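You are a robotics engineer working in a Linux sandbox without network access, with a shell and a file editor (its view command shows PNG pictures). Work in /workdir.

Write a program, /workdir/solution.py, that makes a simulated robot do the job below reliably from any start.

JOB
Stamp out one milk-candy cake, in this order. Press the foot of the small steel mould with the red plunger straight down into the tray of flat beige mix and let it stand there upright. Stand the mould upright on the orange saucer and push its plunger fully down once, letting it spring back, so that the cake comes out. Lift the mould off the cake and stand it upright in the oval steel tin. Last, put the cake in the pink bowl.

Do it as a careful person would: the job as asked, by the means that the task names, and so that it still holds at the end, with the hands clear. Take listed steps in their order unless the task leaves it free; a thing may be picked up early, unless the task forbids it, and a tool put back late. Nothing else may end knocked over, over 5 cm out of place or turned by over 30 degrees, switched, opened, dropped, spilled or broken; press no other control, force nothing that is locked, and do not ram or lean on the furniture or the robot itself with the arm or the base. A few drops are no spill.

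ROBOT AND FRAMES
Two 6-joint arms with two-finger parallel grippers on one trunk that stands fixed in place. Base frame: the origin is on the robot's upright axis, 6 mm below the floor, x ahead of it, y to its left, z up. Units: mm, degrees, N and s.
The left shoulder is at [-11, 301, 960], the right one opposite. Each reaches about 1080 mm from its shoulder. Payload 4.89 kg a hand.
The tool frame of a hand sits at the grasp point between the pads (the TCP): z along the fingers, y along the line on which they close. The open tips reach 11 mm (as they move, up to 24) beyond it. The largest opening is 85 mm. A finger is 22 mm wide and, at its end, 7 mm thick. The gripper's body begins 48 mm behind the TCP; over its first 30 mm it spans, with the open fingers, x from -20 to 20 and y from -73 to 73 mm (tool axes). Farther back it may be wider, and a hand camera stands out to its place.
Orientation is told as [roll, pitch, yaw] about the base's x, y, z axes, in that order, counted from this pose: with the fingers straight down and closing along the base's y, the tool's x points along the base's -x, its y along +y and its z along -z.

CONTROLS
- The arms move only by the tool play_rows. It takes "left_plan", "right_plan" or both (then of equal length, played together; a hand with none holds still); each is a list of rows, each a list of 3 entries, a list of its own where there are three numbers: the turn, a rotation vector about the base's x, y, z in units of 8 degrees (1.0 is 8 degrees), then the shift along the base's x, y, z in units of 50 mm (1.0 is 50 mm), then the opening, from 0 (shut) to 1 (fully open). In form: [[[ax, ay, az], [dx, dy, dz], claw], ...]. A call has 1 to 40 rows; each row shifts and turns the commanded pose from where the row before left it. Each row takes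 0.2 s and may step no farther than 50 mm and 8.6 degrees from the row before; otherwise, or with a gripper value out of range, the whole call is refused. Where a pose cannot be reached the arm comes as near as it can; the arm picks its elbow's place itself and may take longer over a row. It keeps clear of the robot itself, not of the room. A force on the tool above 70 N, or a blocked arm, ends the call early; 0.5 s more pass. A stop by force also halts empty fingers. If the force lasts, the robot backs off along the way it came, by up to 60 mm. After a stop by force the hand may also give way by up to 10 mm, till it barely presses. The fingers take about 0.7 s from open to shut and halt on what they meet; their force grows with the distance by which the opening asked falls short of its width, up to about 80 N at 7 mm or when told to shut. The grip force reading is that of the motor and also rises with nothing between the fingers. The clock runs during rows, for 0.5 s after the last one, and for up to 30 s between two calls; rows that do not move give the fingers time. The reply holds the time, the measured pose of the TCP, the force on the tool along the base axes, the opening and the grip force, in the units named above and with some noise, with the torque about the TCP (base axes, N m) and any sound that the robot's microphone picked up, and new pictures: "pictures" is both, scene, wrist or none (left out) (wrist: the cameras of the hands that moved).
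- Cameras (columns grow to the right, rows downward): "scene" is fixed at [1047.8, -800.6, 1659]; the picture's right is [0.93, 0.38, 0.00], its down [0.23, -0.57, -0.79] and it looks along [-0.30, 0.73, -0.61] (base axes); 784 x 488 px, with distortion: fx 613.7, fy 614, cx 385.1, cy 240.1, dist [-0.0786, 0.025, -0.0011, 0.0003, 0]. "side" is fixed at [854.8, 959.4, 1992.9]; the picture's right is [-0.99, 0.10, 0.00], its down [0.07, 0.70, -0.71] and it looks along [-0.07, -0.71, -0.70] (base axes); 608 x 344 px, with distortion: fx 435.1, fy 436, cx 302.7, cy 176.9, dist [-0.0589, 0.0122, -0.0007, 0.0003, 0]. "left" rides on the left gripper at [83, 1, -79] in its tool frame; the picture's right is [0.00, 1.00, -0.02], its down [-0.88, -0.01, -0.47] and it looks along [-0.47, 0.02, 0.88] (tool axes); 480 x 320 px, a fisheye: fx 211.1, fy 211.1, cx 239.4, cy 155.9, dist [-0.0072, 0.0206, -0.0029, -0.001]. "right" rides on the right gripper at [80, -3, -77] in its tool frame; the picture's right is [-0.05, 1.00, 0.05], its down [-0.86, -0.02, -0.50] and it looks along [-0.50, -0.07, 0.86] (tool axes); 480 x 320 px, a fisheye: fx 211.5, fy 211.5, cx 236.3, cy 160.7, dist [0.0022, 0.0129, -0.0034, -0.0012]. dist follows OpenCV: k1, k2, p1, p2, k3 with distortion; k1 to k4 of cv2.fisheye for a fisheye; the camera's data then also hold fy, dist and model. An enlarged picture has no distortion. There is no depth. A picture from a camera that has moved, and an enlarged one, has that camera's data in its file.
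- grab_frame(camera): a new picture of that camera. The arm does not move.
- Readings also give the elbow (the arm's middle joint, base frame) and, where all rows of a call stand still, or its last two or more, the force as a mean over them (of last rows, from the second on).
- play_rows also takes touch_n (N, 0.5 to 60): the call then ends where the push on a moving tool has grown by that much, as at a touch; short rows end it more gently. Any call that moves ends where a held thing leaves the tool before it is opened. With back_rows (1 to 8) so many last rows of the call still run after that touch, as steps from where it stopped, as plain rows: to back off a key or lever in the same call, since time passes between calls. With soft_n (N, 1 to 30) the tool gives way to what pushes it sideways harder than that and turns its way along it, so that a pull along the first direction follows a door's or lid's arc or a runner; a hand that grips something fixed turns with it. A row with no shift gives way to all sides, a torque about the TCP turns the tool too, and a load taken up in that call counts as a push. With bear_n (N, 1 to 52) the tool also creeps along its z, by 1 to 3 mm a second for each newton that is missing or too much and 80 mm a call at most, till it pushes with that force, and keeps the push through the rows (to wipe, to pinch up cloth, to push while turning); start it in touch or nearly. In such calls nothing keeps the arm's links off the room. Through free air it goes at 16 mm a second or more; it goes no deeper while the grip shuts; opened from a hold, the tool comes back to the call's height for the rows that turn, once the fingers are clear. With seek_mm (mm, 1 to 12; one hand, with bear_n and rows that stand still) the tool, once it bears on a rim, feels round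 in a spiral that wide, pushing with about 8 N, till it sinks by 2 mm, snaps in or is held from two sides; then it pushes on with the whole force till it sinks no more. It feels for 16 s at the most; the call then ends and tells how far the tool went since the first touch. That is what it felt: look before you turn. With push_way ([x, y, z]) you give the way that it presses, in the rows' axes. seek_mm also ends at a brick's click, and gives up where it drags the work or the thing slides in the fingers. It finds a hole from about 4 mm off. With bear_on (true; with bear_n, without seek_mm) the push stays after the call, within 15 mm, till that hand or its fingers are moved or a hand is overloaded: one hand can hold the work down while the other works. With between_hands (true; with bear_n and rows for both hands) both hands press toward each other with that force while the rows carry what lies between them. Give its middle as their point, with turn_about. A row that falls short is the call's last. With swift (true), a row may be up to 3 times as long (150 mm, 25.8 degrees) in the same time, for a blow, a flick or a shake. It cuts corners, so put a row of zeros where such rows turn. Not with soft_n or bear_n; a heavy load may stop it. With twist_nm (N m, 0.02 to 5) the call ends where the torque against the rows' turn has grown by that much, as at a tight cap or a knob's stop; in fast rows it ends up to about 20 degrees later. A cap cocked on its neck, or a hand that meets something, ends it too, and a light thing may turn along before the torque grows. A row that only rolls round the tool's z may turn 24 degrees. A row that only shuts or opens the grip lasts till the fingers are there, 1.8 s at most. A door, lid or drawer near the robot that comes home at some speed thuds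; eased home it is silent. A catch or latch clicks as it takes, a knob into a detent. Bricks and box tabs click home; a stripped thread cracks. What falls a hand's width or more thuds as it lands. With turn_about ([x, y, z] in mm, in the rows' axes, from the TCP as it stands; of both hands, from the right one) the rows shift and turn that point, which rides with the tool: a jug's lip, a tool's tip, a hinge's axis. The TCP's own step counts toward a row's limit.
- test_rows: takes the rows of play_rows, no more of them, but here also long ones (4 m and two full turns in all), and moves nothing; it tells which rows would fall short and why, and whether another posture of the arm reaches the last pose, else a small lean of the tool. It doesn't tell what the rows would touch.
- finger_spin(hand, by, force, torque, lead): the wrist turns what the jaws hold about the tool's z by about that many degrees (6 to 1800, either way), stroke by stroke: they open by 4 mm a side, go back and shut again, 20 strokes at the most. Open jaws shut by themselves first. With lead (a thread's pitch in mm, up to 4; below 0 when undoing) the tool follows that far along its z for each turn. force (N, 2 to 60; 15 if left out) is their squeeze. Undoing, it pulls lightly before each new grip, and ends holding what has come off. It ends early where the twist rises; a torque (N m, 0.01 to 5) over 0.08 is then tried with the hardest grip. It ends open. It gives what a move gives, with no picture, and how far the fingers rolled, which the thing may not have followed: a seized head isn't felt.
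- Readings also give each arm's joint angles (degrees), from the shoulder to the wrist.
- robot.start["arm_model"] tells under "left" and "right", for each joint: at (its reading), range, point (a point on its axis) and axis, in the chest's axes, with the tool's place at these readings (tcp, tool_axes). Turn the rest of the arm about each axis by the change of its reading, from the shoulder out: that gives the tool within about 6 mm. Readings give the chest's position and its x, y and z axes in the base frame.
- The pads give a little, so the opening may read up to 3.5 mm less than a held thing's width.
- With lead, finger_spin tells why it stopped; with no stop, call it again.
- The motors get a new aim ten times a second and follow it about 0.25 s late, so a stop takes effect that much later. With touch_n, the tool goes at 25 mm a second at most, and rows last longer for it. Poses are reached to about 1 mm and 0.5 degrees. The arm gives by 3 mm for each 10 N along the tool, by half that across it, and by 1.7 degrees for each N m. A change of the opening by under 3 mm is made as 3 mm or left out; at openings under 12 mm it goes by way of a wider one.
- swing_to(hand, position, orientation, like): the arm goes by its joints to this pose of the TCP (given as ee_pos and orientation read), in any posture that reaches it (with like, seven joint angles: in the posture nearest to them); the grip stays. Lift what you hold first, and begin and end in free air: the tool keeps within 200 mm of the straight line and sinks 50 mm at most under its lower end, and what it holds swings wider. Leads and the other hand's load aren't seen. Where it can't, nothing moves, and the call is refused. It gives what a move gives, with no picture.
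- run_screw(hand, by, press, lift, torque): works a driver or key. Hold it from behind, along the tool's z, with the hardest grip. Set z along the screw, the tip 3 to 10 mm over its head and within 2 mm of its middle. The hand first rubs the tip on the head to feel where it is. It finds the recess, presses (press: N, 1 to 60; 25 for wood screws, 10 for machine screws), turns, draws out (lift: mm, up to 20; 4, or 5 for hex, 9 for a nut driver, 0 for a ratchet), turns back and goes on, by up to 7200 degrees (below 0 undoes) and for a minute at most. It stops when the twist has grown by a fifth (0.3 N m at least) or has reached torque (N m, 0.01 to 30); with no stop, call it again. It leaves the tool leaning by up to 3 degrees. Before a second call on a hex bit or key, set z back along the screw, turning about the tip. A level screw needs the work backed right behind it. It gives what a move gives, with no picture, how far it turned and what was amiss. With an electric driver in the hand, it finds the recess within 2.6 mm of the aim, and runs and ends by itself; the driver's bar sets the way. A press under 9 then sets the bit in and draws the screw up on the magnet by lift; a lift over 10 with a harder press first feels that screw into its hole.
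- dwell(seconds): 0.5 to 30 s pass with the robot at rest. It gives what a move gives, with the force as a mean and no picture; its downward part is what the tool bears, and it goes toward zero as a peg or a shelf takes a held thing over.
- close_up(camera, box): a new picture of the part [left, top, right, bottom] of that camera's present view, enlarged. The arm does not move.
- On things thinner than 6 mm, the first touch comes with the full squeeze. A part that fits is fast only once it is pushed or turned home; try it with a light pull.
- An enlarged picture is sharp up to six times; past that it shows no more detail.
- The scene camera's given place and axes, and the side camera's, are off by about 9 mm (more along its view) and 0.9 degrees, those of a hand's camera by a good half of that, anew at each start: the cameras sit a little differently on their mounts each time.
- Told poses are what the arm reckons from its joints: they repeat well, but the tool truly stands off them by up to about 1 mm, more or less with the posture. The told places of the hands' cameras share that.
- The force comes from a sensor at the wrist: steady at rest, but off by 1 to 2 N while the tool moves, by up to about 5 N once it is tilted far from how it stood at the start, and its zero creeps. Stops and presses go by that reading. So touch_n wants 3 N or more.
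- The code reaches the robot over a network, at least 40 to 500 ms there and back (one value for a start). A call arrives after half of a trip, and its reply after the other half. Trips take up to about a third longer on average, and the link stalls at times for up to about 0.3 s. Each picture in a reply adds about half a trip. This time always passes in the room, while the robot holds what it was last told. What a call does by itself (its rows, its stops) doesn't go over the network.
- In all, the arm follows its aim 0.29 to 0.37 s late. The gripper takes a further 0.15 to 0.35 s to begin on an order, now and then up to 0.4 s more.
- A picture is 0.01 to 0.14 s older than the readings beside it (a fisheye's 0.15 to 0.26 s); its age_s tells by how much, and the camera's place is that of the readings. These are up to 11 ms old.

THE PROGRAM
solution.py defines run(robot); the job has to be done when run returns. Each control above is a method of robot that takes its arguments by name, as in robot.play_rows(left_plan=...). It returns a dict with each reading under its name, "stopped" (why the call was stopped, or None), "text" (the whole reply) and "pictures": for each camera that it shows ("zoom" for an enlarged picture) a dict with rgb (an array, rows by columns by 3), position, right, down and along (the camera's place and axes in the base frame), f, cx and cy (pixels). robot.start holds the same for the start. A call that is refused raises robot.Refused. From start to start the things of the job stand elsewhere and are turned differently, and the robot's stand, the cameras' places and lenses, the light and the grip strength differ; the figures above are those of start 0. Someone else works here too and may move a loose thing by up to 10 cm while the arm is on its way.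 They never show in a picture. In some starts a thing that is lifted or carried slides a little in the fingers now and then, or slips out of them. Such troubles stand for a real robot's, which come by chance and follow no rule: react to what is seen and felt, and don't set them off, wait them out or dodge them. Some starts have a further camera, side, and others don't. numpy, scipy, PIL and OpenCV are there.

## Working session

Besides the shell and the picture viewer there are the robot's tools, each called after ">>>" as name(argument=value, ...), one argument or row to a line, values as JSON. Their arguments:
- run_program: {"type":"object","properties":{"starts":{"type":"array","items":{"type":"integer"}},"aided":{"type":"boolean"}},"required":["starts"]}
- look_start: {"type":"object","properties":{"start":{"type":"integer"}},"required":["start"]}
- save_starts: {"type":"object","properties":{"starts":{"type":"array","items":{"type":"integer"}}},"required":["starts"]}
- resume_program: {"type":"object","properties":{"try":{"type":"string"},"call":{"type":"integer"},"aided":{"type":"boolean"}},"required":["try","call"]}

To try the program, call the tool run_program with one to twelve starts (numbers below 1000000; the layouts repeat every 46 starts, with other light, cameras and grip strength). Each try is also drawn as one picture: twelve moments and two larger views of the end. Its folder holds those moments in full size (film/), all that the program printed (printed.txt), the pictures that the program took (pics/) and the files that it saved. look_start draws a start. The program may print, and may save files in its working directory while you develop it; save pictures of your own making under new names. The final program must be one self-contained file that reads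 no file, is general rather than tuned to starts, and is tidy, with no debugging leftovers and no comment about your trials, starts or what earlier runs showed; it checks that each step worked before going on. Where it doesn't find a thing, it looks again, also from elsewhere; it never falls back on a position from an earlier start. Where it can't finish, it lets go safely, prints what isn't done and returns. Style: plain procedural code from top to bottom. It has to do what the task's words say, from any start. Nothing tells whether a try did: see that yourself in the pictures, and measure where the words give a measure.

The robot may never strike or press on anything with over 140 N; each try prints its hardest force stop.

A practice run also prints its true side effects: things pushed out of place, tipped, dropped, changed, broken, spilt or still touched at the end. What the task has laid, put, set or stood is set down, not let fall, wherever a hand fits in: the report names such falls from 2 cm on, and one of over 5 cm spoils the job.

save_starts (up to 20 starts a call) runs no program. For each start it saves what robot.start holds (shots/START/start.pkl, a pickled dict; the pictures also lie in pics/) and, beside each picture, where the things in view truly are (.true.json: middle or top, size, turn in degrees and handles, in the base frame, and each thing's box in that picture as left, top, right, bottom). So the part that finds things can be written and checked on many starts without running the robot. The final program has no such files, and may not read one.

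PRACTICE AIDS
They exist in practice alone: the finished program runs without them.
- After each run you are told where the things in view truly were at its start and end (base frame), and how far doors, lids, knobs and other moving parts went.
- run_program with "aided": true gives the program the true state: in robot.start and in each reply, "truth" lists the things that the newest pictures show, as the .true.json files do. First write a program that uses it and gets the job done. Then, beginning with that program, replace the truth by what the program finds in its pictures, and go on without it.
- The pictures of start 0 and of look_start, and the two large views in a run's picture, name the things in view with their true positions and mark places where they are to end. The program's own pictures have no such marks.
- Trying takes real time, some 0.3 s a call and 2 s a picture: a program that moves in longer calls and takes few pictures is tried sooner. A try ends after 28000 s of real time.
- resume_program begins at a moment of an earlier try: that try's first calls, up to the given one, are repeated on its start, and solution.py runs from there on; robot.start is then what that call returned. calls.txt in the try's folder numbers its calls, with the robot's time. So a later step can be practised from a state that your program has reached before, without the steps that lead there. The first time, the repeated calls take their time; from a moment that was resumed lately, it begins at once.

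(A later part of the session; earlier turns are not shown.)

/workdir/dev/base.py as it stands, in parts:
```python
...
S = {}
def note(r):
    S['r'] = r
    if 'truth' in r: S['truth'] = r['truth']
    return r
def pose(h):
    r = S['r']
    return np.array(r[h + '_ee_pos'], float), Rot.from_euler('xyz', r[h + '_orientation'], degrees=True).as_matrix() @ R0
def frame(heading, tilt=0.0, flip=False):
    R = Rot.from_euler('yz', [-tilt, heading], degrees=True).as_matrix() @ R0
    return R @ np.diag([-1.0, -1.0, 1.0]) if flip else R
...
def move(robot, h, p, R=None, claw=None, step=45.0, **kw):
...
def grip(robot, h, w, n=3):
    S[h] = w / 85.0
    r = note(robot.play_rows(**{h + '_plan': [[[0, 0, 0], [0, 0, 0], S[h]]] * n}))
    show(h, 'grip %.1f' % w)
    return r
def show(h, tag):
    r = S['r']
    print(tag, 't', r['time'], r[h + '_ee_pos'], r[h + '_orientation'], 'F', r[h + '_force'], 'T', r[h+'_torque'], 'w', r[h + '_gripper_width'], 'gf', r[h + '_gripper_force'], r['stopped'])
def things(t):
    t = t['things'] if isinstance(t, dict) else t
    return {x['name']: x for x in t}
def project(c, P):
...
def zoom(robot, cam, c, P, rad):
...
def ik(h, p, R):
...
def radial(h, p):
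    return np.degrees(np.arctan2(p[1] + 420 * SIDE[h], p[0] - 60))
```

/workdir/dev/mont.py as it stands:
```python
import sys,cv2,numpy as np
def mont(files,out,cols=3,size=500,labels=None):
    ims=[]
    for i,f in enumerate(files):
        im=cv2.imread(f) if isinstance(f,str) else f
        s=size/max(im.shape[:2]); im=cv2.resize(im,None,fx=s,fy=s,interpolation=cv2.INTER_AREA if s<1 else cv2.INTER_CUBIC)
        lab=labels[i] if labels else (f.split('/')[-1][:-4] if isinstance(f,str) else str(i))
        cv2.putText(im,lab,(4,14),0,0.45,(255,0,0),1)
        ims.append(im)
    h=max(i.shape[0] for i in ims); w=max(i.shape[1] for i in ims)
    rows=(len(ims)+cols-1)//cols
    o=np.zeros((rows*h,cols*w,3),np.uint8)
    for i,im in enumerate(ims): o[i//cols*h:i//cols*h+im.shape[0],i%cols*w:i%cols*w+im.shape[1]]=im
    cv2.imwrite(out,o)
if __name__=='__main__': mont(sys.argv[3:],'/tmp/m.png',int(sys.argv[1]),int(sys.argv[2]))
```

>>> run_program(
  starts=[24],
  aided=true,
)

```text
start 24: the program ran to its end; ended at 125 s after 73 calls; force stops 0; side effects: none; picture: runs/004_start24/film.png
truly, at the start (base frame, mm): polvoron mould middle [670.0, -171.0, 851.0], turned 67.0 degrees; polvoron mix top [653.0, 98.0, 827.0], turned -180.0 degrees; saucer middle [727.0, 438.0, 820.0], turned 46.0 degrees; mould plunger middle [670.0, -171.0, 907.0], slid to -0.0 (shut 0.0, open 11.0); oval flan tin middle [720.0, -288.0, 828.0], turned 131.0 degrees; melamine bowl middle [797.0, 72.0, 837.0], turned -166.0 degrees; tray of polvoron mix middle [653.0, 98.0, 825.0], turned -180.0 degrees; ice block middle [764.0, -126.0, 831.0], turned -132.0 degrees; ice block middle [792.0, -95.0, 831.0], turned -132.0 degrees; ice tub middle [793.0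, -124.0, 825.0], turned -132.0 degrees; ice block middle [810.0, -138.0, 831.0], turned -132.0 degrees; saucer middle [797.0, 225.0, 820.0], turned -180.0 degrees; garlic clove middle [850.0, -248.0, 817.0], turned -86.0 degrees
truly, at the end (base frame, mm): polvoron mould middle [796.0, 225.0, 856.0], turned 77.0 degrees; polvoron mix top [653.0, 97.0, 827.0], turned -180.0 degrees; saucer middle [727.0, 438.0, 820.0], turned 46.0 degrees; mould plunger middle [796.0, 225.0, 912.0], slid to -0.0 (shut 0.0, open 11.0); oval flan tin middle [720.0, -288.0, 828.0], turned 131.0 degrees; melamine bowl middle [797.0, 72.0, 837.0], turned -166.0 degrees; saucer middle [797.0, 224.0, 820.0], turned -180.0 degrees; tray of polvoron mix middle [653.0, 97.0, 825.0], turned -180.0 degrees; lined paper pouch middle [951.0, 435.0, 811.0], its own corners [[881.0, 482.0, 811.0], [881.0, 388.0, 811.0], [1021.0, 389.0, 811.0], [1020.0, 482.0, 811.0]], 100% lying open; ice block middle [792.0, -95.0, 831.0], turned -132.0 degrees; bowl cabinet left drawer middle [743.0, 80.0, 624.0], slid to 0.0 (shut 0.0, open 306.0); ice block middle [764.0, -126.0, 831.0], turned -132.0 degrees; ice tub middle [793.0, -124.0, 825.0], turned -132.0 degrees; ice block middle [810.0, -138.0, 831.0], turned -132.0 degrees; baking cabinet right drawer middle [682.0, 378.0, 624.0], slid to 59.5 (shut 0.0, open 306.0); ice crusher lid middle [1106.0, 44.0, 1096.0], turned to -0.0 degrees (shut 0.0, open 110.0)
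truly, parts that move: mould plunger slides from 0 (shut) to 11 (open) mm: -0 at the start, -0 to 11.2 on the way, -0 at the end; bowl cabinet right drawer slides from 0 (shut) to 306 (open) mm: 0 at the start, 0 to 0 on the way, 0 at the end; bowl cabinet left drawer slides from 0 (shut) to 306 (open) mm: 0 at the start, 0 to 0 on the way, 0 at the end; baking cabinet right drawer slides from 0 (shut) to 306 (open) mm: 59.5 at the start, 59.5 to 59.5 on the way, 59.5 at the end; ice crusher lid turns from 0 (shut) to 110 (open) degrees: -0 at the start, -0 to -0 on the way, -0 at the end; ice crusher crank turns from 0 (shut) to 360 (open) degrees: 0 at the start, 0 to 0 on the way, 0 at the end
 219.3, 940.4] [-0.2, 45.3, -130.9] F [1.6, 0.4, -0.7] T [0.01, 0.09, 0.13] w 0.0 gf 40.3 None
      -0.0 0
push 2 t 99.5 [790.4, 219.3, 938.3] [-0.2, 45.3, -130.9] F [1.8, 0.6, -0.2] T [-0.03, 0.12, 0.14] w 0.0 gf 39.8 None
      1.7 0
push 4 t 101.4 [790.5, 219.2, 936.6] [-0.2, 45.3, -130.9] F [2.0, 0.6, 0.0] T [-0.02, 0.12, 0.16] w 0.0 gf 40.0 None
      3.5 0
push 6 t 103.4 [790.4, 219.2, 934.7] [-0.2, 45.3, -130.9] F [1.9, 0.8, 0.2] T [-0.04, 0.13, 0.15] w 0.0 gf 39.7 None
      5.3 0
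push 8 t 105.3 [790.4, 219.1, 932.3] [-0.2, 45.3, -130.9] F [1.7, 0.7, 0.5] T [-0.03, 0.12, 0.12] w 0.0 gf 39.8 None
      7.6 0
push 10 t 107.2 [790.3, 218.8, 930.7] [-0.2, 45.3, -130.9] F [1.9, 0.8, 0.5] T [-0.01, 0.1, 0.12] w 0.0 gf 40.3 None
      9.3 0
push 12 t 109.1 [790.5, 219.4, 928.8] [-0.2, 45.3, -130.9] F [2.2, 1.3, 1.4] T [-0.04, 0.13, 0.12] w 0.0 gf 40.1 None
      11.2 0
push 14 t 111.1 [790.4, 219.4, 928.7] [-0.2, 45.4, -130.9] F [2.3, 1.4, 3.5] T [-0.03, 0.11, 0.12] w 0.0 gf 40.1 None
      11.2 0
push 16 t 113.0 [790.3, 219.3, 928.5] [-0.2, 45.6, -130.8] F [2.3, 1.3, 6.8] T [0.0, 0.08, 0.13] w 0.0 gf 40.2 None
      11.2 0
push 18 t 114.9 [790.2, 219.2, 928.4] [-0.1, 45.8, -130.8] F [2.5, 1.3, 9.8] T [0.04, 0.06, 0.13] w 0.0 gf 39.8 None
      11.2 0
push 20 t 116.8 [790.2, 219.2, 928.3] [0.0, 46.0, -130.8] F [2.3, 1.3, 12.7] T [0.06, 0.02, 0.12] w 0.0 gf 39.8 None
      11.2 0
push 22 t 118.8 [790.0, 218.9, 928.1] [0.0, 46.1, -130.7] F [2.4, 1.0, 15.6] T [0.1, 0.04, 0.15] w 0.0 gf 39.8 None
      11.2 0
push 24 t 120.7 [789.9, 218.8, 928.0] [0.1, 46.3, -130.7] F [2.0, 1.2, 18.1] T [0.12, -0.03, 0.11] w 0.0 gf 40.0 None
      11.2 0
   pushed [('polvoron mould', [796.0, 225.0, 856.0], 77.0, 0, None, [816.0, 895.0], [52.0, 38.0, 79.0]), ('polvoron mix', [653.0, 97.0, 827.0], -180.0, None, None, None, [112.0, 93.0]), ('mould plunger', [796.0, 225.0, 901.0], None, None, 11.2, None, None), ('tray of polvoron mix', [653.0, 97.0, 825.0], -180.0, 0, None, [811.0, 839.0], [159.0, 131.0, 28.0])]
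move t 123.3 [790.4, 219.7, 958.2] [-0.1, 44.1, -130.7] F [1.0, 0.7, -0.9] T [-0.01, 0.02, 0.06] w 0.0 gf 40.5 None
   back [('polvoron mould', [796.0, 225.0, 856.0], 77.0, 0, None, [816.0, 895.0], [52.0, 38.0, 79.0]), ('polvoron mix', [653.0, 97.0, 827.0], -180.0, None, None, None, [112.0, 93.0]), ('mould plunger', [796.0, 225.0, 912.0], None, None, -0.0, None, None), ('tray of polvoron mix', [653.0, 97.0, 825.0], -180.0, 0, None, [811.0, 839.0], [159.0, 131.0, 28.0])]
```

```bash
cd /workdir; cut -c1-260 runs/004_start24/printed.txt | head -52; cat runs/004_start24/calls.txt | tr '\n' ';' | cut -c1-2000; python3 dev/mont.py 4 390 runs/004_start24/pics/*zoom*.png
```

```text
yaw 67.0 hd 37.20512165736561
move t 2.7 [550.0, -249.9, 1111.2] [0.0, 0.0, -70.0] F [0.2, 0.1, 0.2] T [-0.02, 0.05, 0.0] w 85.3 gf 0.1 None
move t 5.9 [550.0, -249.9, 1111.0] [-0.1, -0.1, -143.0] F [0.0, -0.3, 0.1] T [0.03, 0.04, 0.0] w 85.3 gf 0.1 None
move t 8.2 [613.5, -213.9, 921.0] [0.5, 44.9, -142.4] F [1.0, 0.7, -0.3] T [-0.06, 0.06, 0.04] w 85.3 gf 0.1 None
move t 12.9 [663.4, -175.7, 856.5] [0.0, 45.3, -142.8] F [0.7, 0.9, -0.4] T [-0.08, 0.03, 0.0] w 85.3 gf 0.0 None
grip 30.0 t 17.0 [663.3, -176.0, 856.7] [-0.2, 45.2, -142.9] F [0.7, 0.3, -0.1] T [-0.04, 0.04, 0.01] w 38.9 gf 49.0 None
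grip 0.0 t 18.7 [663.3, -176.0, 856.7] [-0.2, 45.2, -142.9] F [0.7, 0.4, -0.5] T [-0.04, 0.03, 0.02] w 38.9 gf 48.9 None
move t 22.4 [664.0, -175.8, 946.9] [-0.2, 45.1, -142.9] F [0.8, 0.9, -1.5] T [-0.05, 0.0, -0.02] w 38.9 gf 48.4 None
lifted t 24.4 [664.0, -175.8, 946.9] [-0.2, 45.1, -142.9] F [1.1, 0.8, -1.6] T [-0.03, 0.03, 0.01] w 38.9 gf 48.2 None
   lifted [('polvoron mould', [670.0, -170.0, 941.0], 66.0, 0, None, [901.0, 981.0], [52.0, 38.0, 79.0]), ('polvoron mix', [653.0, 98.0, 827.0], -180.0, None, None, None, [112.0, 93.0]), ('mould plunger', [670.0, -170.0, 998.0], None, None, -0.0, None, None), 
move t 27.5 [648.3, 92.4, 943.3] [-0.1, 44.8, -126.8] F [2.2, 0.2, -1.4] T [0.01, 0.15, 0.19] w 38.9 gf 48.6 None
move t 29.0 [648.5, 91.6, 879.2] [-0.1, 44.8, -126.8] F [2.1, 0.7, -1.1] T [-0.05, 0.17, 0.17] w 38.9 gf 48.6 None
press -4 t 30.9 [648.4, 91.6, 877.3] [-0.1, 44.8, -126.8] F [2.1, 0.4, -0.8] T [-0.06, 0.19, 0.18] w 38.9 gf 48.5 None
press -2 t 32.9 [648.6, 92.0, 875.1] [-0.1, 44.8, -126.8] F [1.8, 0.6, -0.9] T [-0.07, 0.14, 0.15] w 38.9 gf 49.1 None
press 0 t 34.8 [648.5, 91.7, 873.7] [-0.1, 44.8, -126.8] F [1.8, 0.5, -0.8] T [-0.06, 0.15, 0.15] w 38.9 gf 48.1 None
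press 2 t 36.7 [648.6, 91.8, 873.4] [-0.2, 45.0, -126.9] F [1.8, 1.1, 2.9] T [-0.03, 0.2, 0.14] w 38.9 gf 48.6 None
press 4 t 38.7 [648.6, 91.7, 873.4] [-0.3, 45.1, -126.9] F [1.4, 0.4, 6.9] T [0.01, 0.24, 0.14] w 38.9 gf 48.9 None
press 6 t 40.6 [648.6, 91.7, 873.4] [-0.3, 45.2, -127.0] F [1.1, 0.1, 10.7] T [0.06, 0.29, 0.15] w 38.9 gf 49.0 None
press 8 t 42.5 [648.7, 91.6, 873.3] [-0.4, 45.4, -127.0] F [0.8, 0.0, 14.3] T [0.1, 0.33, 0.14] w 38.9 gf 48.6 None
press 10 t 44.5 [648.8, 91.6, 873.3] [-0.5, 45.5, -127.1] F [0.5, -0.4, 18.0] T [0.2, 0.34, 0.14] w 38.9 gf 48.8 None
press 12 t 46.4 [648.8, 91.5, 873.2] [-0.5, 45.9, -127.0] F [0.2, 0.6, 21.8] T [0.33, 0.19, 0.17] w 38.9 gf 48.5 None
press 14 t 48.3 [649.0, 91.4, 873.2] [-0.5, 46.1, -127.0] F [0.2, 1.1, 25.2] T [0.21, 0.26, 0.1] w 38.9 gf 48.8 None
press 16 t 50.3 [649.6, 91.5, 873.4] [-0.5, 46.3, -127.0] F [-0.9, -0.1, 30.9] T [0.4, 0.36, 0.18] w 38.9 gf 49.2 None
press 18 t 52.2 [649.4, 91.4, 873.3] [-0.3, 46.5, -127.1] F [1.9, -0.2, 33.1] T [0.46, 0.46, 0.23] w 38.9 gf 48.7 None
press 20 t 54.1 [649.4, 91.3, 873.3] [-0.3, 46.7, -127.2] F [2.0, -0.3, 36.2] T [0.51, 0.44, 0.19] w 38.9 gf 48.5 None
   pressed [('polvoron mould', [654.0, 99.0, 867.0], 82.0, 0, None, [828.0, 907.0], [52.0, 38.0, 79.0]), ('polvoron mix', [654.0, 98.0, 827.0], -180.0, None, None, None, [112.0, 93.0]), ('mould plunger', [654.0, 99.0, 924.0], None, None, -0.0, None, None), ('t
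move t 56.7 [649.6, 92.0, 873.6] [0.1, 45.1, -126.9] F [3.2, 2.6, 27.0] T [0.58, 0.29, 0.08] w 38.9 gf 48.2 None
grip 85.0 t 59.8 [650.1, 91.9, 873.2] [0.0, 45.0, -126.9] F [2.3, 0.5, -0.6] T [-0.02, 0.16, 0.17] w 84.8 gf 0.1 None
   released [('polvoron mould', [653.0, 99.0, 867.0], 82.0, 0, None, [828.0, 907.0], [52.0, 38.0, 79.0]), ('polvoron mix', [653.0, 97.0, 827.0], -180.0, None, None, None, [112.0, 93.0]), ('mould plunger', [653.0, 99.0, 924.0], None, None, -0.0, None, None), ('
   stood [('polvoron mould', [653.0, 99.0, 867.0], 82.0, 0, None, [828.0, 907.0], [52.0, 38.0, 79.0]), ('polvoron mix', [653.0, 97.0, 827.0], -180.0, None, None, None, [112.0, 93.0]), ('mould plunger', [653.0, 99.0, 924.0], None, None, -0.0, None, None), ('tra
grip 30.0 t 68.0 [650.1, 91.8, 873.3] [0.1, 45.0, -126.9] F [2.0, 0.5, -0.6] T [-0.03, 0.15, 0.17] w 39.3 gf 48.8 None
grip 0.0 t 69.7 [650.1, 91.8, 873.3] [0.0, 45.0, -126.9] F [1.9, 0.5, -0.4] T [-0.04, 0.13, 0.14] w 39.3 gf 49.0 None
move t 71.2 [648.3, 91.4, 947.9] [0.6, 43.3, -126.5] F [1.6, 0.4, -1.5] T [-0.01, 0.1, 0.11] w 39.3 gf 49.0 None
lifted t 73.2 [648.5, 91.5, 948.1] [0.6, 43.4, -126.5] F [1.4, 0.5, -1.7] T [-0.01, 0.06, 0.09] w 39.3 gf 48.6 None
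   lifted [('polvoron mould', [652.0, 98.0, 942.0], 81.0, 2, None, [902.0, 983.0], [52.0, 38.0, 79.0]), ('polvoron mix', [653.0, 97.0, 827.0], -180.0, None, None, None, [112.0, 93.0]), ('mould plunger', [653.0, 99.0, 999.0], None, None, -0.0, None, None), ('tr
move t 76.7 [791.6, 218.5, 946.7] [-0.1, 44.9, -130.7] F [1.6, 0.1, -1.7] T [0.04, 0.08, 0.13] w 39.3 gf 48.5 None
move t 78.2 [792.8, 219.7, 876.1] [-0.1, 45.0, -130.7] F [1.6, 0.4, -1.5] T [0.0, 0.08, 0.13] w 39.3 gf 48.6 None
move t 81.4 [791.8, 219.1, 861.4] [-0.1, 44.9, -131.3] F [2.1, 1.0, 0.5] T [-0.02, 0.14, 0.12] w 39.3 gf 48.3 stopped in row 11 (right hand): the force on the tool changed by as much as was asked; the commanded pose now lies on the row's line, as far along as 
grip 85.0 t 83.7 [791.8, 219.0, 861.5] [-0.1, 44.9, -131.3] F [1.3, 0.7, 0.0] T [-0.08, 0.1, 0.1] w 84.8 gf 0.2 None
   on saucer [('polvoron mould', [796.0, 226.0, 856.0], 77.0, 0, None, [816.0, 895.0], [52.0, 38.0, 79.0]), ('polvoron mix', [653.0, 97.0, 827.0], -180.0, None, None, None, [112.0, 93.0]), ('mould plunger', [796.0, 226.0, 912.0], None, None, -0.0, None, None),
move t 86.1 [750.6, 170.7, 929.5] [-0.1, 45.1, -130.8] F [1.7, 0.9, -0.1] T [-0.11, 0.15, 0.08] w 84.8 gf 0.0 None
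move t 89.0 [750.4, 170.5, 989.6] [0.2, 44.9, -130.6] F [1.6, 0.6, -0.8] T [-0.02, 0.09, 0.1] w 0.0 gf 40.0 None
move t 90.5 [789.6, 219.3, 961.2] [0.2, 44.8, -130.6] F [0.7, 0.2, -0.3] T [-0.01, 0.03, 0.07] w 0.0 gf 40.8 None
move t 91.8 [790.7, 219.4, 946.4] [-0.2, 45.3, -130.9] F [1.8, 0.6, -0.8] T [-0.02, 0.1, 0.12] w 0.0 gf 40.5 None
push -4 t 93.8 [790.4, 219.5, 944.1] [-0.2, 45.3, -130.9] F [1.9, 0.5, -0.7] T [-0.01, 0.11, 0.15] w 0.0 gf 40.2 None
      -0.0 0
push -2 t 95.7 [790.5, 219.3, 942.3] [-0.2, 45.3, -130.9] F [1.7, 0.6, -0.6] T [-0.03, 0.11, 0.13] w 0.0 gf 40.7 None
      -0.0 0
push 0 t 97.6 [790.5, 219.3, 940.4] [-0.2, 45.3, -130.9] F [1.6, 0.4, -0.7] T [0.01, 0.09, 0.13] w 0.0 gf 40.3 None
      -0.0 0
push 2 t 99.5 [790.4, 219.3, 938.3] [-0.2, 45.3, -130.9] F [1.8, 0.6, -0.2] T [-0.03, 0.12, 0.14] w 0.0 gf 39.8 None
      1.7 0
1 2.7 s play_rows;2 5.9 s play_rows;3 8.2 s play_rows;4 12.9 s play_rows;5 13.4 s close_up;6 14.1 s close_up;7 17.0 s play_rows;8 18.7 s play_rows;9 19.1 s close_up;10 19.8 s close_up;11 20.5 s close_up;12 22.4 s play_rows;13 24.4 s dwell;14 24.8 s grab_frame;15 27.5 s play_rows;16 29.0 s play_rows;17 30.9 s play_rows;18 32.9 s play_rows;19 34.8 s play_rows;20 36.7 s play_rows;21 38.7 s play_rows;22 40.6 s play_rows;23 42.5 s play_rows;24 44.5 s play_rows;25 46.4 s play_rows;26 48.3 s play_rows;27 50.3 s play_rows;28 52.2 s play_rows;29 54.1 s play_rows;30 54.5 s grab_frame;31 55.2 s close_up;32 56.7 s play_rows;33 59.8 s play_rows;34 60.2 s grab_frame;35 60.9 s close_up;36 64.1 s dwell;37 64.6 s grab_frame;38 68.0 s play_rows;39 69.7 s play_rows;40 71.2 s play_rows;41 73.2 s dwell;42 73.7 s grab_frame;43 74.3 s close_up;44 76.7 s play_rows;45 78.2 s play_rows;46 81.4 s play_rows;47 83.7 s play_rows;48 84.2 s grab_frame;49 86.1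 s play_rows;50 86.6 s close_up;51 89.0 s play_rows;52 90.5 s play_rows;53 91.8 s play_rows;54 93.8 s play_rows;55 95.7 s play_rows;56 97.6 s play_rows;57 99.5 s play_rows;58 101.4 s play_rows;59 103.4 s play_rows;60 105.3 s play_rows;61 107.2 s play_rows;62 109.1 s play_rows;63 111.1 s play_rows;64 113.0 s play_rows;65 114.9 s play_rows;66 116.8 s play_rows;67 118.8 s play_rows;68 120.7 s play_rows;69 121.1 s grab_frame;70 121.8 s close_up;71 123.3 s play_rows;72 123.8 s grab_frame;73 124.5 s close_up;
```

View /tmp/m.png

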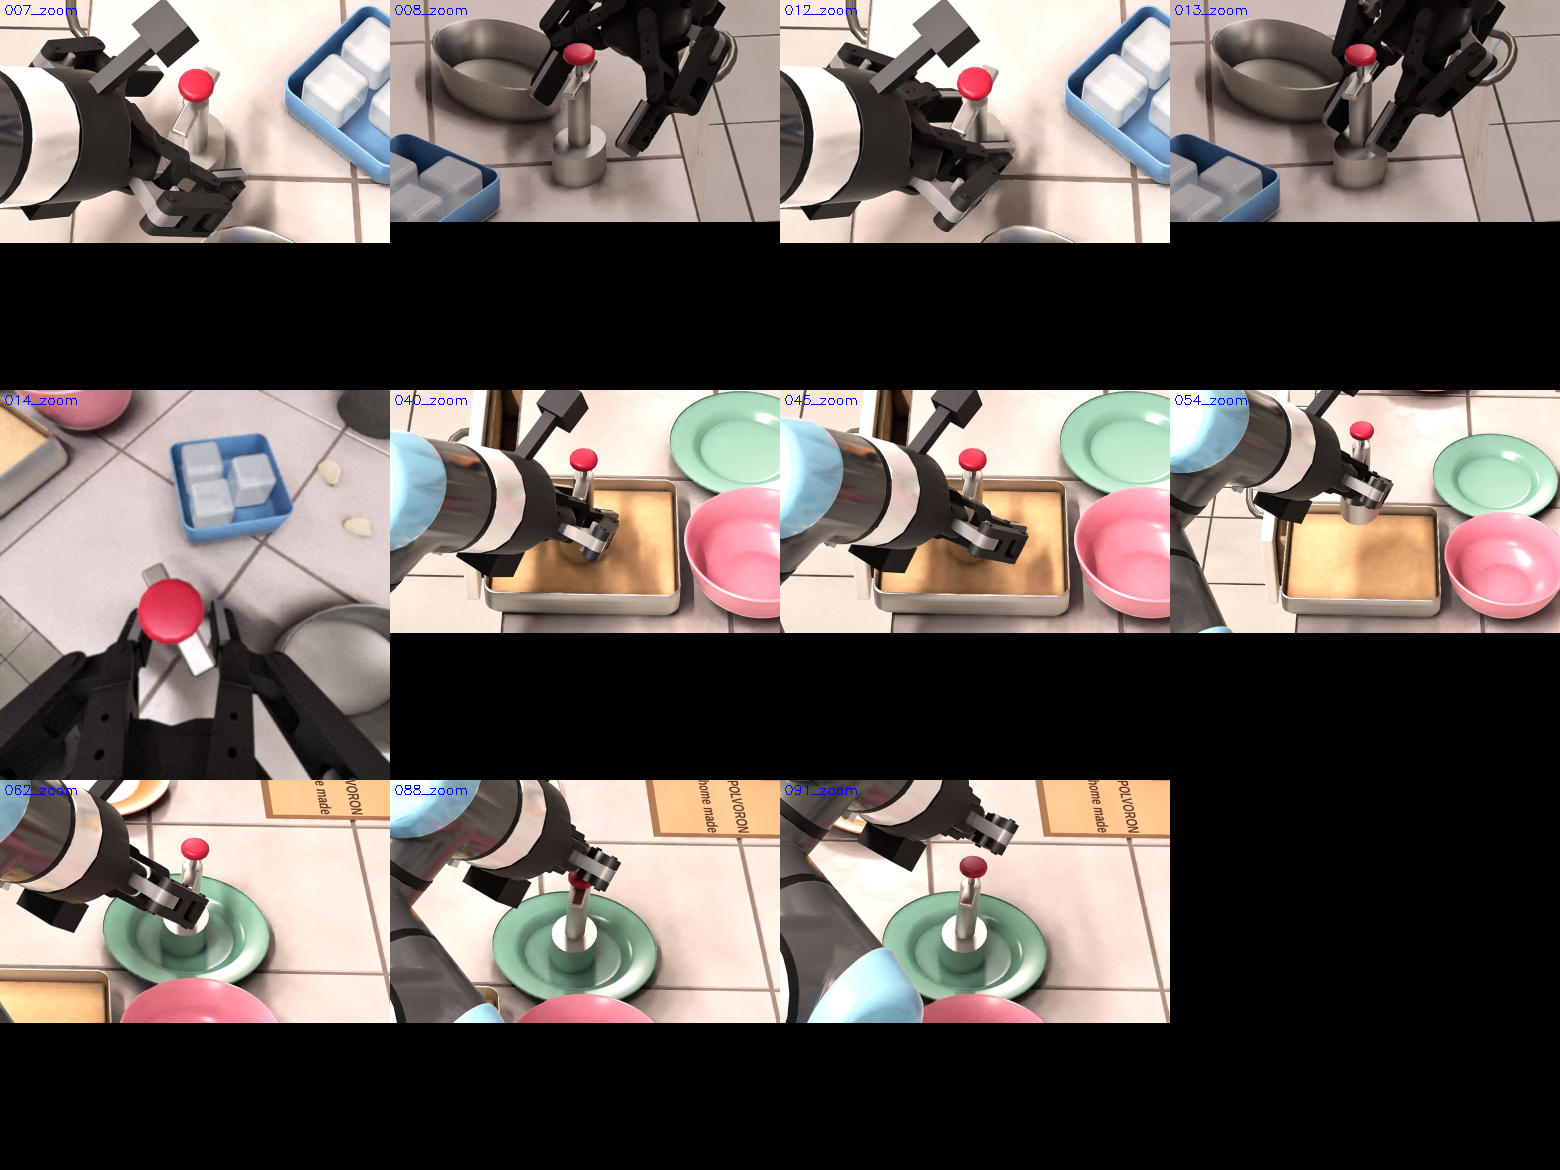

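```bash
cd /workdir; cat > dev/ov.py <<'E'
import sys,json; sys.path.insert(0,'/workdir/dev')
from base import *
def load(f):
    c=json.load(open(f+'.json')); c={k:(np.array(v) if isinstance(v,list) else v) for k,v in c.items()}
    c['rgb']=cv2.imread(f+'.png')[:,:,::-1].copy(); return c
def ray(c,u):
    d=c['along']+c['right']*(u[0]-c['cx'])/c['f']+c['down']*(u[1]-c['cy'])/c['f']; return d/np.linalg.norm(d)
def draw(c,base,yaw,k,sc=2):
    rgb=c['rgb'].astype(int); m=((rgb[...,0]>1.8*rgb[...,1])&(rgb[...,0]>60)).astype(np.uint8)
    n,lab,st,cen=cv2.connectedComponentsWithStats(m)
    K=base+[0,0,109.5*k]; u=project(c,K)[0]
    i=min([j for j in range(1,n) if st[j,4]>200],key=lambda j:np.linalg.norm(cen[j]-u))
    uc=[st[i,0]+st[i,2]/2-.5,st[i,1]+st[i,3]/2-.5]
    K2=c['position']+ray(c,uc)*np.linalg.norm(K-c['position']); print(K2-K); base=base+K2-K
    im=cv2.resize(c['rgb'][:,:,::-1],None,fx=sc,fy=sc,interpolation=cv2.INTER_CUBIC)
    Rz=Rot.from_euler('z',yaw,degrees=True).as_matrix(); a=np.linspace(0,2*np.pi,60)
    def pl(P): cv2.polylines(im,[((project(c,base+k*np.array(P)@Rz.T)+.5)*sc-.5).round().astype(np.int32)],True,(0,255,0),1)
    for A,B,z in [(29.5,21.5,0),(29.5,21.5,24),(9,9,24),(9,9,90),(12.2,12.2,107),(12.2,12.2,112)]:
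        pl(np.stack([A*np.cos(a),B*np.sin(a),0*a+z],1))
    for z in (85,90): pl([[29.5,5,z],[29.5,-5,z],[-29.5,-5,z],[-29.5,5,z]])
    u=(project(c,base+[0,0,55*k])[0]*sc).astype(int); r=int(75*k*c['f']/np.linalg.norm(K-c['position'])*sc)
    return im[max(0,u[1]-r):u[1]+r,max(0,u[0]-r*2//3):u[0]+r*2//3].copy()
if __name__=='__main__':
    from mont import mont
    o=[draw(load('runs/003_start0/pics/'+n),np.array([887.,-245,928.4]),172,1.0,sc) for n,sc in (('001_zoom',2),('011_zoom',2),('013_zoom',6))]
    mont(o,'/tmp/m.png',3,760)
E
python3 dev/ov.py
```

```text
[11.72941175 24.24341097 19.54136739]
[0.87750585 4.29007931 2.48688613]
[  4.33565207   8.15372887 -10.03948362]
```

View /tmp/m.png

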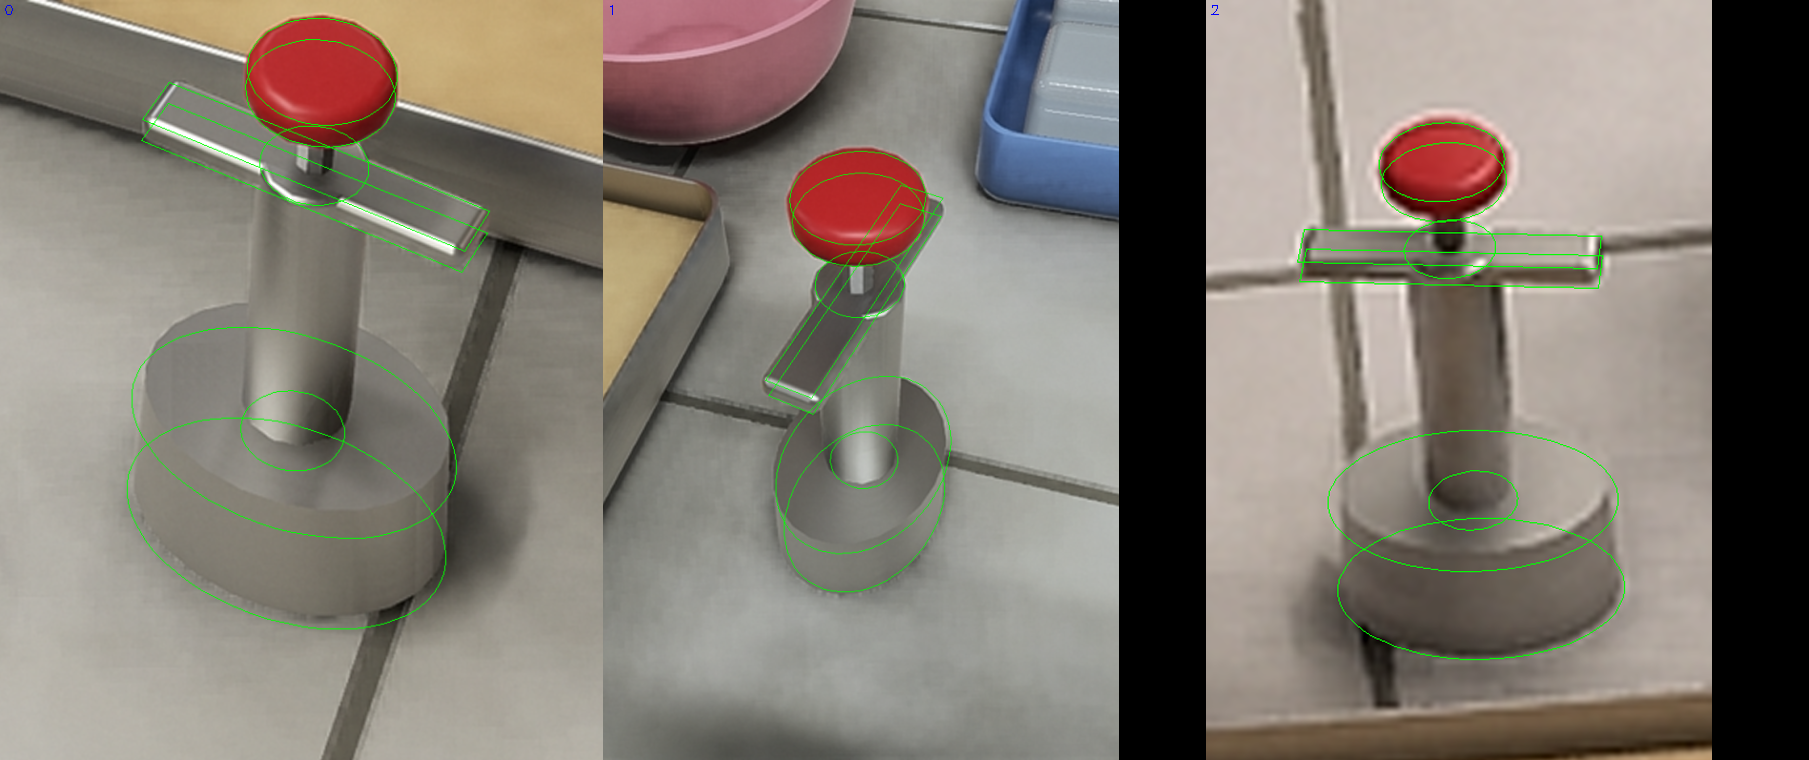

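```bash
cd /workdir
cat > dev/e3.py <<'E'
def tr(robot, tag):
    r = robot.grab_frame(camera='scene')
    T = things(r['truth'])
    print('  ', tag, [(n, t.get('centre', t.get('top')), t.get('yaw'), t.get('tilt'), t.get('now'), t.get('foot_top_z'), t.get('size')) for n, t in T.items() if 'cake' in n or 'mould' in n])
    return T
def hd_for(h, p, t, rel):
    hd = radial(h, p)
    for i in range(6): hd = ik(h, p, frame(hd, t, True))[0] + rel
    return hd
def run(robot):
    note(robot.start)
    T = things(robot.start['truth'][::-1]); P = robot.start['pictures']; T0 = T
    m = np.array(T['polvoron mould']['centre']); z0 = T['polvoron mould']['foot_top_z'][0]; k = T['polvoron mould']['size'][2] / 90
    h = 'left'; t = 45
    hd = T['polvoron mould']['yaw'] - 90
    R = frame(hd, t, True)
    print(ik(h, m, R))
    move(robot, h, [550, 150, z0 + 300], frame(-100, 0))
    move(robot, 'right', [400, -450, z0 + 350])
    move(robot, h, [550, -50, z0 + 300], frame(hd + 5, 0, True))
    gz = 29.5 * k + 17
    g = np.array([m[0], m[1], z0 + gz]) - 15 * R[:, 2]
    move(robot, h, g - 90 * R[:, 2], R, claw=0.6)
    move(robot, h, g, R, touch_n=6)
    grip(robot, h, 0)
    zoom(robot, 'scene', P['scene'], m, 80)
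    robot.close_up(camera=h, box=[120, 0, 360, 320])
    move(robot, h, g + [0, 0, 90], R)
    note(robot.dwell(seconds=1)); show(h, 'lifted'); tr(robot, 'lifted')
    x = np.array(T['polvoron mix']['top'])
    R = frame(hd_for(h, x, t, 12), t, True)
    g = x + [0, 0, gz] - 15 * R[:, 2]
    move(robot, h, g + [0, 0, 70], R)
    move(robot, h, g + [0, 0, 6], R)
    move(robot, h, g + [0, 0, -12], R, step=2, touch_n=10)
    tr(robot, 'pressed')
    grip(robot, h, 50)
    tr(robot, 'released')
    note(robot.dwell(seconds=2))
    tr(robot, 'stood')
    grip(robot, h, 0)
    move(robot, h, pose(h)[0] + [0, 0, 90], R)
    note(robot.dwell(seconds=1)); show(h, 'lifted'); tr(robot, 'lifted')
    zoom(robot, 'scene', P['scene'], x + [0, 0, 60], 120)
    x = np.array(T['saucer']['centre'])
    R = frame(hd_for(h, x, t, 12), t, True)
    g = x + [0, 0, gz] - 15 * R[:, 2]
    move(robot, h, g + [0, 0, 80], R)
    move(robot, h, g + [0, 0, 10], R)
    move(robot, h, g + [0, 0, -10], R, step=2, touch_n=4)
    print(S['r']['stopped'])
    grip(robot, h, 50)
    g1 = pose(h)[0]
    T = tr(robot, 'on saucer')
    move(robot, h, g - 90 * R[:, 2], R)
    kn = np.array(T['mould plunger']['handles'][0])
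    g = kn - 24 * R[:, 2] + 11 * R[:, 0]
    move(robot, h, pose(h)[0] + [0, 0, 60], R, claw=0)
    move(robot, h, g + [0, 0, 20], R)
    move(robot, h, g + [0, 0, -20], R, step=2, touch_n=8)
    tr(robot, 'pushed')
    zoom(robot, 'scene', P['scene'], x + [0, 0, 50], 100)
    move(robot, h, g + [0, 0, 30], R, step=5)
    tr(robot, 'back')
    zoom(robot, 'scene', P['scene'], x + [0, 0, 50], 100)
    move(robot, h, g1 - 110 * R[:, 2], R, claw=0.6)
    move(robot, h, g1, R, touch_n=6)
    grip(robot, h, 0)
    move(robot, h, g1 + [0, 0, 90], R, step=5)
    note(robot.dwell(seconds=1)); show(h, 'lifted'); tr(robot, 'lifted')
    zoom(robot, 'scene', P['scene'], x + [0, 0, 50], 100)
    c = x
    x = np.array(T0['oval flan tin']['centre']); x[2] = z0
    R = frame(hd_for(h, x, t, 12), t, True)
    g = x + [0, 0, gz] - 15 * R[:, 2]
    move(robot, h, g + [0, 0, 90], R)
    move(robot, h, g + [0, 0, 10], R)
    move(robot, h, g + [0, 0, -10], R, step=2, touch_n=4)
    grip(robot, h, 45)
    move(robot, h, g - 120 * R[:, 2], R)
    T = tr(robot, 'in tin')
    zoom(robot, 'scene', P['scene'], c, 60); zoom(robot, 'side', P['side'], c, 60)
    R = frame(hd_for(h, c, 30, 12), 30, True)
    move(robot, h, pose(h)[0] + [0, 0, 80])
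    move(robot, h, c + [0, 0, 200], R)
    r = move(robot, h, c - 70 * R[:, 2], R, claw=1, pictures='wrist')
    zoom(robot, h, r['pictures'][h], c, 50)
E
cat dev/base.py dev/e3.py > solution.py
```

```text
(no output)
```

>>> run_program(
  starts=[24],
  aided=true,
)

```text
start 24: the program ran to its end; ended at 116 s after 57 calls; force stops 0; side effects: none; picture: runs/005_start24/film.png
truly, at the start (base frame, mm): polvoron mould middle [670.0, -171.0, 851.0], turned 67.0 degrees; polvoron mix top [653.0, 98.0, 827.0], turned -180.0 degrees; saucer middle [727.0, 438.0, 820.0], turned 46.0 degrees; mould plunger middle [670.0, -171.0, 907.0], slid to -0.0 (shut 0.0, open 11.0); oval flan tin middle [720.0, -288.0, 828.0], turned 131.0 degrees; melamine bowl middle [797.0, 72.0, 837.0], turned -166.0 degrees; tray of polvoron mix middle [653.0, 98.0, 825.0], turned -180.0 degrees; ice block middle [764.0, -126.0, 831.0], turned -132.0 degrees; ice block middle [792.0, -95.0, 831.0], turned -132.0 degrees; ice tub middle [793.0, -124.0, 825.0], turned -132.0 degrees; ice block middle [810.0, -138.0, 831.0], turned -132.0 degrees; saucer middle [797.0, 225.0, 820.0], turned -180.0 degrees; garlic clove middle [850.0, -248.0, 817.0], turned -86.0 degrees
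truly, at the end (base frame, mm): polvoron mould middle [720.0, -288.0, 854.0], turned 60.0 degrees; polvoron mix top [653.0, 98.0, 827.0], turned -180.0 degrees; saucer middle [727.0, 438.0, 820.0], turned 46.0 degrees; mould plunger middle [720.0, -288.0, 911.0], slid to -0.0 (shut 0.0, open 11.0); oval flan tin middle [720.0, -288.0, 828.0], turned 131.0 degrees; melamine bowl middle [797.0, 72.0, 837.0], turned -166.0 degrees; saucer middle [797.0, 225.0, 820.0], turned -180.0 degrees; baking cabinet right drawer middle [682.0, 378.0, 624.0], slid to 59.5 (shut 0.0, open 306.0); lined paper pouch middle [951.0, 435.0, 811.0], its own corners [[881.0, 482.0, 811.0], [881.0, 388.0, 811.0], [1021.0, 389.0, 811.0], [1020.0, 482.0, 811.0]], 100% lying open; soup sachet middle [636.0, 452.0, 602.0], turned -90.0 degrees; tray of polvoron mix middle [653.0, 98.0, 825.0], turned -180.0 degrees; sealer time dial middle [1027.0, 521.0, 846.0], turned to 0.0 degrees (shut 0.0, open 240.0); baking cabinet left drawer middle [740.0, 677.0, 624.0], slid to 0.0 (shut 0.0, open 306.0); lined paper pouch middle [1109.0, 436.0, 811.0], its own corners [[1039.0, 482.0, 811.0], [1040.0, 389.0, 811.0], [1180.0, 390.0, 811.0], [1179.0, 483.0, 811.0]], 100% lying open; bowl cabinet left drawer middle [743.0, 80.0, 624.0], slid to 0.0 (shut 0.0, open 306.0); impulse sealer middle [1057.0, 643.0, 853.0], turned -90.0 degrees
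truly, parts that move: mould plunger slides from 0 (shut) to 11 (open) mm: -0 at the start, -0 to 11.2 on the way, -0 at the end; bowl cabinet right drawer slides from 0 (shut) to 306 (open) mm: 0 at the start, 0 to 0 on the way, 0 at the end; bowl cabinet left drawer slides from 0 (shut) to 306 (open) mm: 0 at the start, 0 to 0 on the way, 0 at the end; baking cabinet right drawer slides from 0 (shut) to 306 (open) mm: 59.5 at the start, 59.5 to 59.5 on the way, 59.5 at the end; sealer time dial turns from 0 (shut) to 240 (open) degrees: 0 at the start, 0 to 0 on the way, 0 at the end; baking cabinet left drawer slides from 0 (shut) to 306 (open) mm: 0 at the start, 0 to 0 on the way, 0 at the end
uld', [728.0, 438.0, 856.0], 111.0, 0, None, [816.0, 895.0], [52.0, 38.0, 79.0]), ('mould plunger', [728.0, 438.0, 901.0], None, None, 11.2, None, None)]
move t 70.9 [719.5, 434.5, 970.4] [-0.2, 44.7, -158.1] F [-0.5, 0.9, -1.2] T [-0.04, -0.15, -0.1] w 0.0 gf 39.1 None
   back [('polvoron mould', [728.0, 438.0, 856.0], 111.0, 0, None, [816.0, 895.0], [52.0, 38.0, 79.0]), ('mould plunger', [728.0, 438.0, 912.0], None, None, -0.0, None, None)]
move t 74.6 [646.3, 405.0, 947.3] [-0.1, 44.8, -158.0] F [0.2, 1.0, -1.0] T [-0.06, -0.06, -0.07] w 51.2 gf 0.0 None
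move t 80.1 [717.6, 434.7, 868.7] [-0.1, 44.8, -158.0] F [-0.6, 0.9, -0.8] T [-0.06, -0.14, -0.09] w 51.2 gf 0.0 None
grip 0.0 t 82.5 [717.5, 434.7, 869.0] [0.0, 45.0, -158.2] F [-1.1, 1.0, -0.2] T [-0.04, -0.19, -0.12] w 16.8 gf 49.9 None
move t 87.4 [717.6, 435.0, 957.3] [0.0, 45.0, -158.2] F [-0.9, 0.8, -2.2] T [-0.03, -0.23, -0.1] w 16.8 gf 49.8 None
lifted t 89.3 [717.6, 435.0, 957.2] [0.0, 45.0, -158.2] F [-0.5, 1.1, -2.0] T [-0.07, -0.17, -0.12] w 16.8 gf 49.9 None
   lifted [('polvoron mould', [728.0, 439.0, 944.0], 111.0, 0, None, [904.0, 984.0], [52.0, 38.0, 79.0]), ('mould plunger', [728.0, 439.0, 1001.0], None, None, -0.0, None, None)]
move t 96.0 [711.5, -283.9, 954.7] [0.1, 45.3, 151.1] F [-0.3, 1.1, -2.1] T [-0.18, -0.15, -0.11] w 16.8 gf 50.3 None
move t 97.5 [710.4, -283.0, 874.7] [-0.5, 45.0, 150.6] F [0.1, 1.0, -1.4] T [-0.14, -0.06, -0.12] w 16.8 gf 49.4 None
move t 99.9 [710.7, -282.3, 867.7] [0.1, 44.9, 150.8] F [0.3, 1.0, -0.4] T [-0.2, -0.12, -0.15] w 16.8 gf 50.3 stopped in row 7 (left hand): the force on the tool changed by as much as was asked; the commanded pose now lies on the row's line, as far along as the tool got
grip 45.0 t 102.9 [709.9, -283.2, 867.7] [0.1, 44.9, 150.8] F [0.3, 1.0, -1.2] T [-0.17, -0.09, -0.13] w 45.1 gf 0.1 None
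move t 104.6 [637.1, -241.5, 948.7] [0.2, 45.0, 150.8] F [0.3, 1.1, -2.0] T [-0.24, -0.16, -0.13] w 45.1 gf 0.0 None
   in tin [('polvoron mould', [720.0, -288.0, 854.0], 60.0, 0, None, [815.0, 894.0], [52.0, 38.0, 79.0]), ('mould plunger', [720.0, -288.0, 911.0], None, None, -0.0, None, None)]
move t 108.2 [636.7, -241.5, 1028.9] [0.1, 44.8, 150.8] F [0.4, 1.1, -2.0] T [-0.22, -0.15, -0.14] w 45.1 gf 0.0 None
move t 112.7 [726.0, 439.2, 1019.3] [0.0, 30.1, -156.9] F [-0.7, 0.3, -0.3] T [-0.03, -0.1, -0.04] w 45.1 gf 0.0 None
move t 114.6 [695.0, 423.5, 881.2] [0.0, 30.2, -157.0] F [-0.7, 0.5, -0.5] T [-0.04, -0.11, -0.04] w 85.3 gf 0.1 None
```

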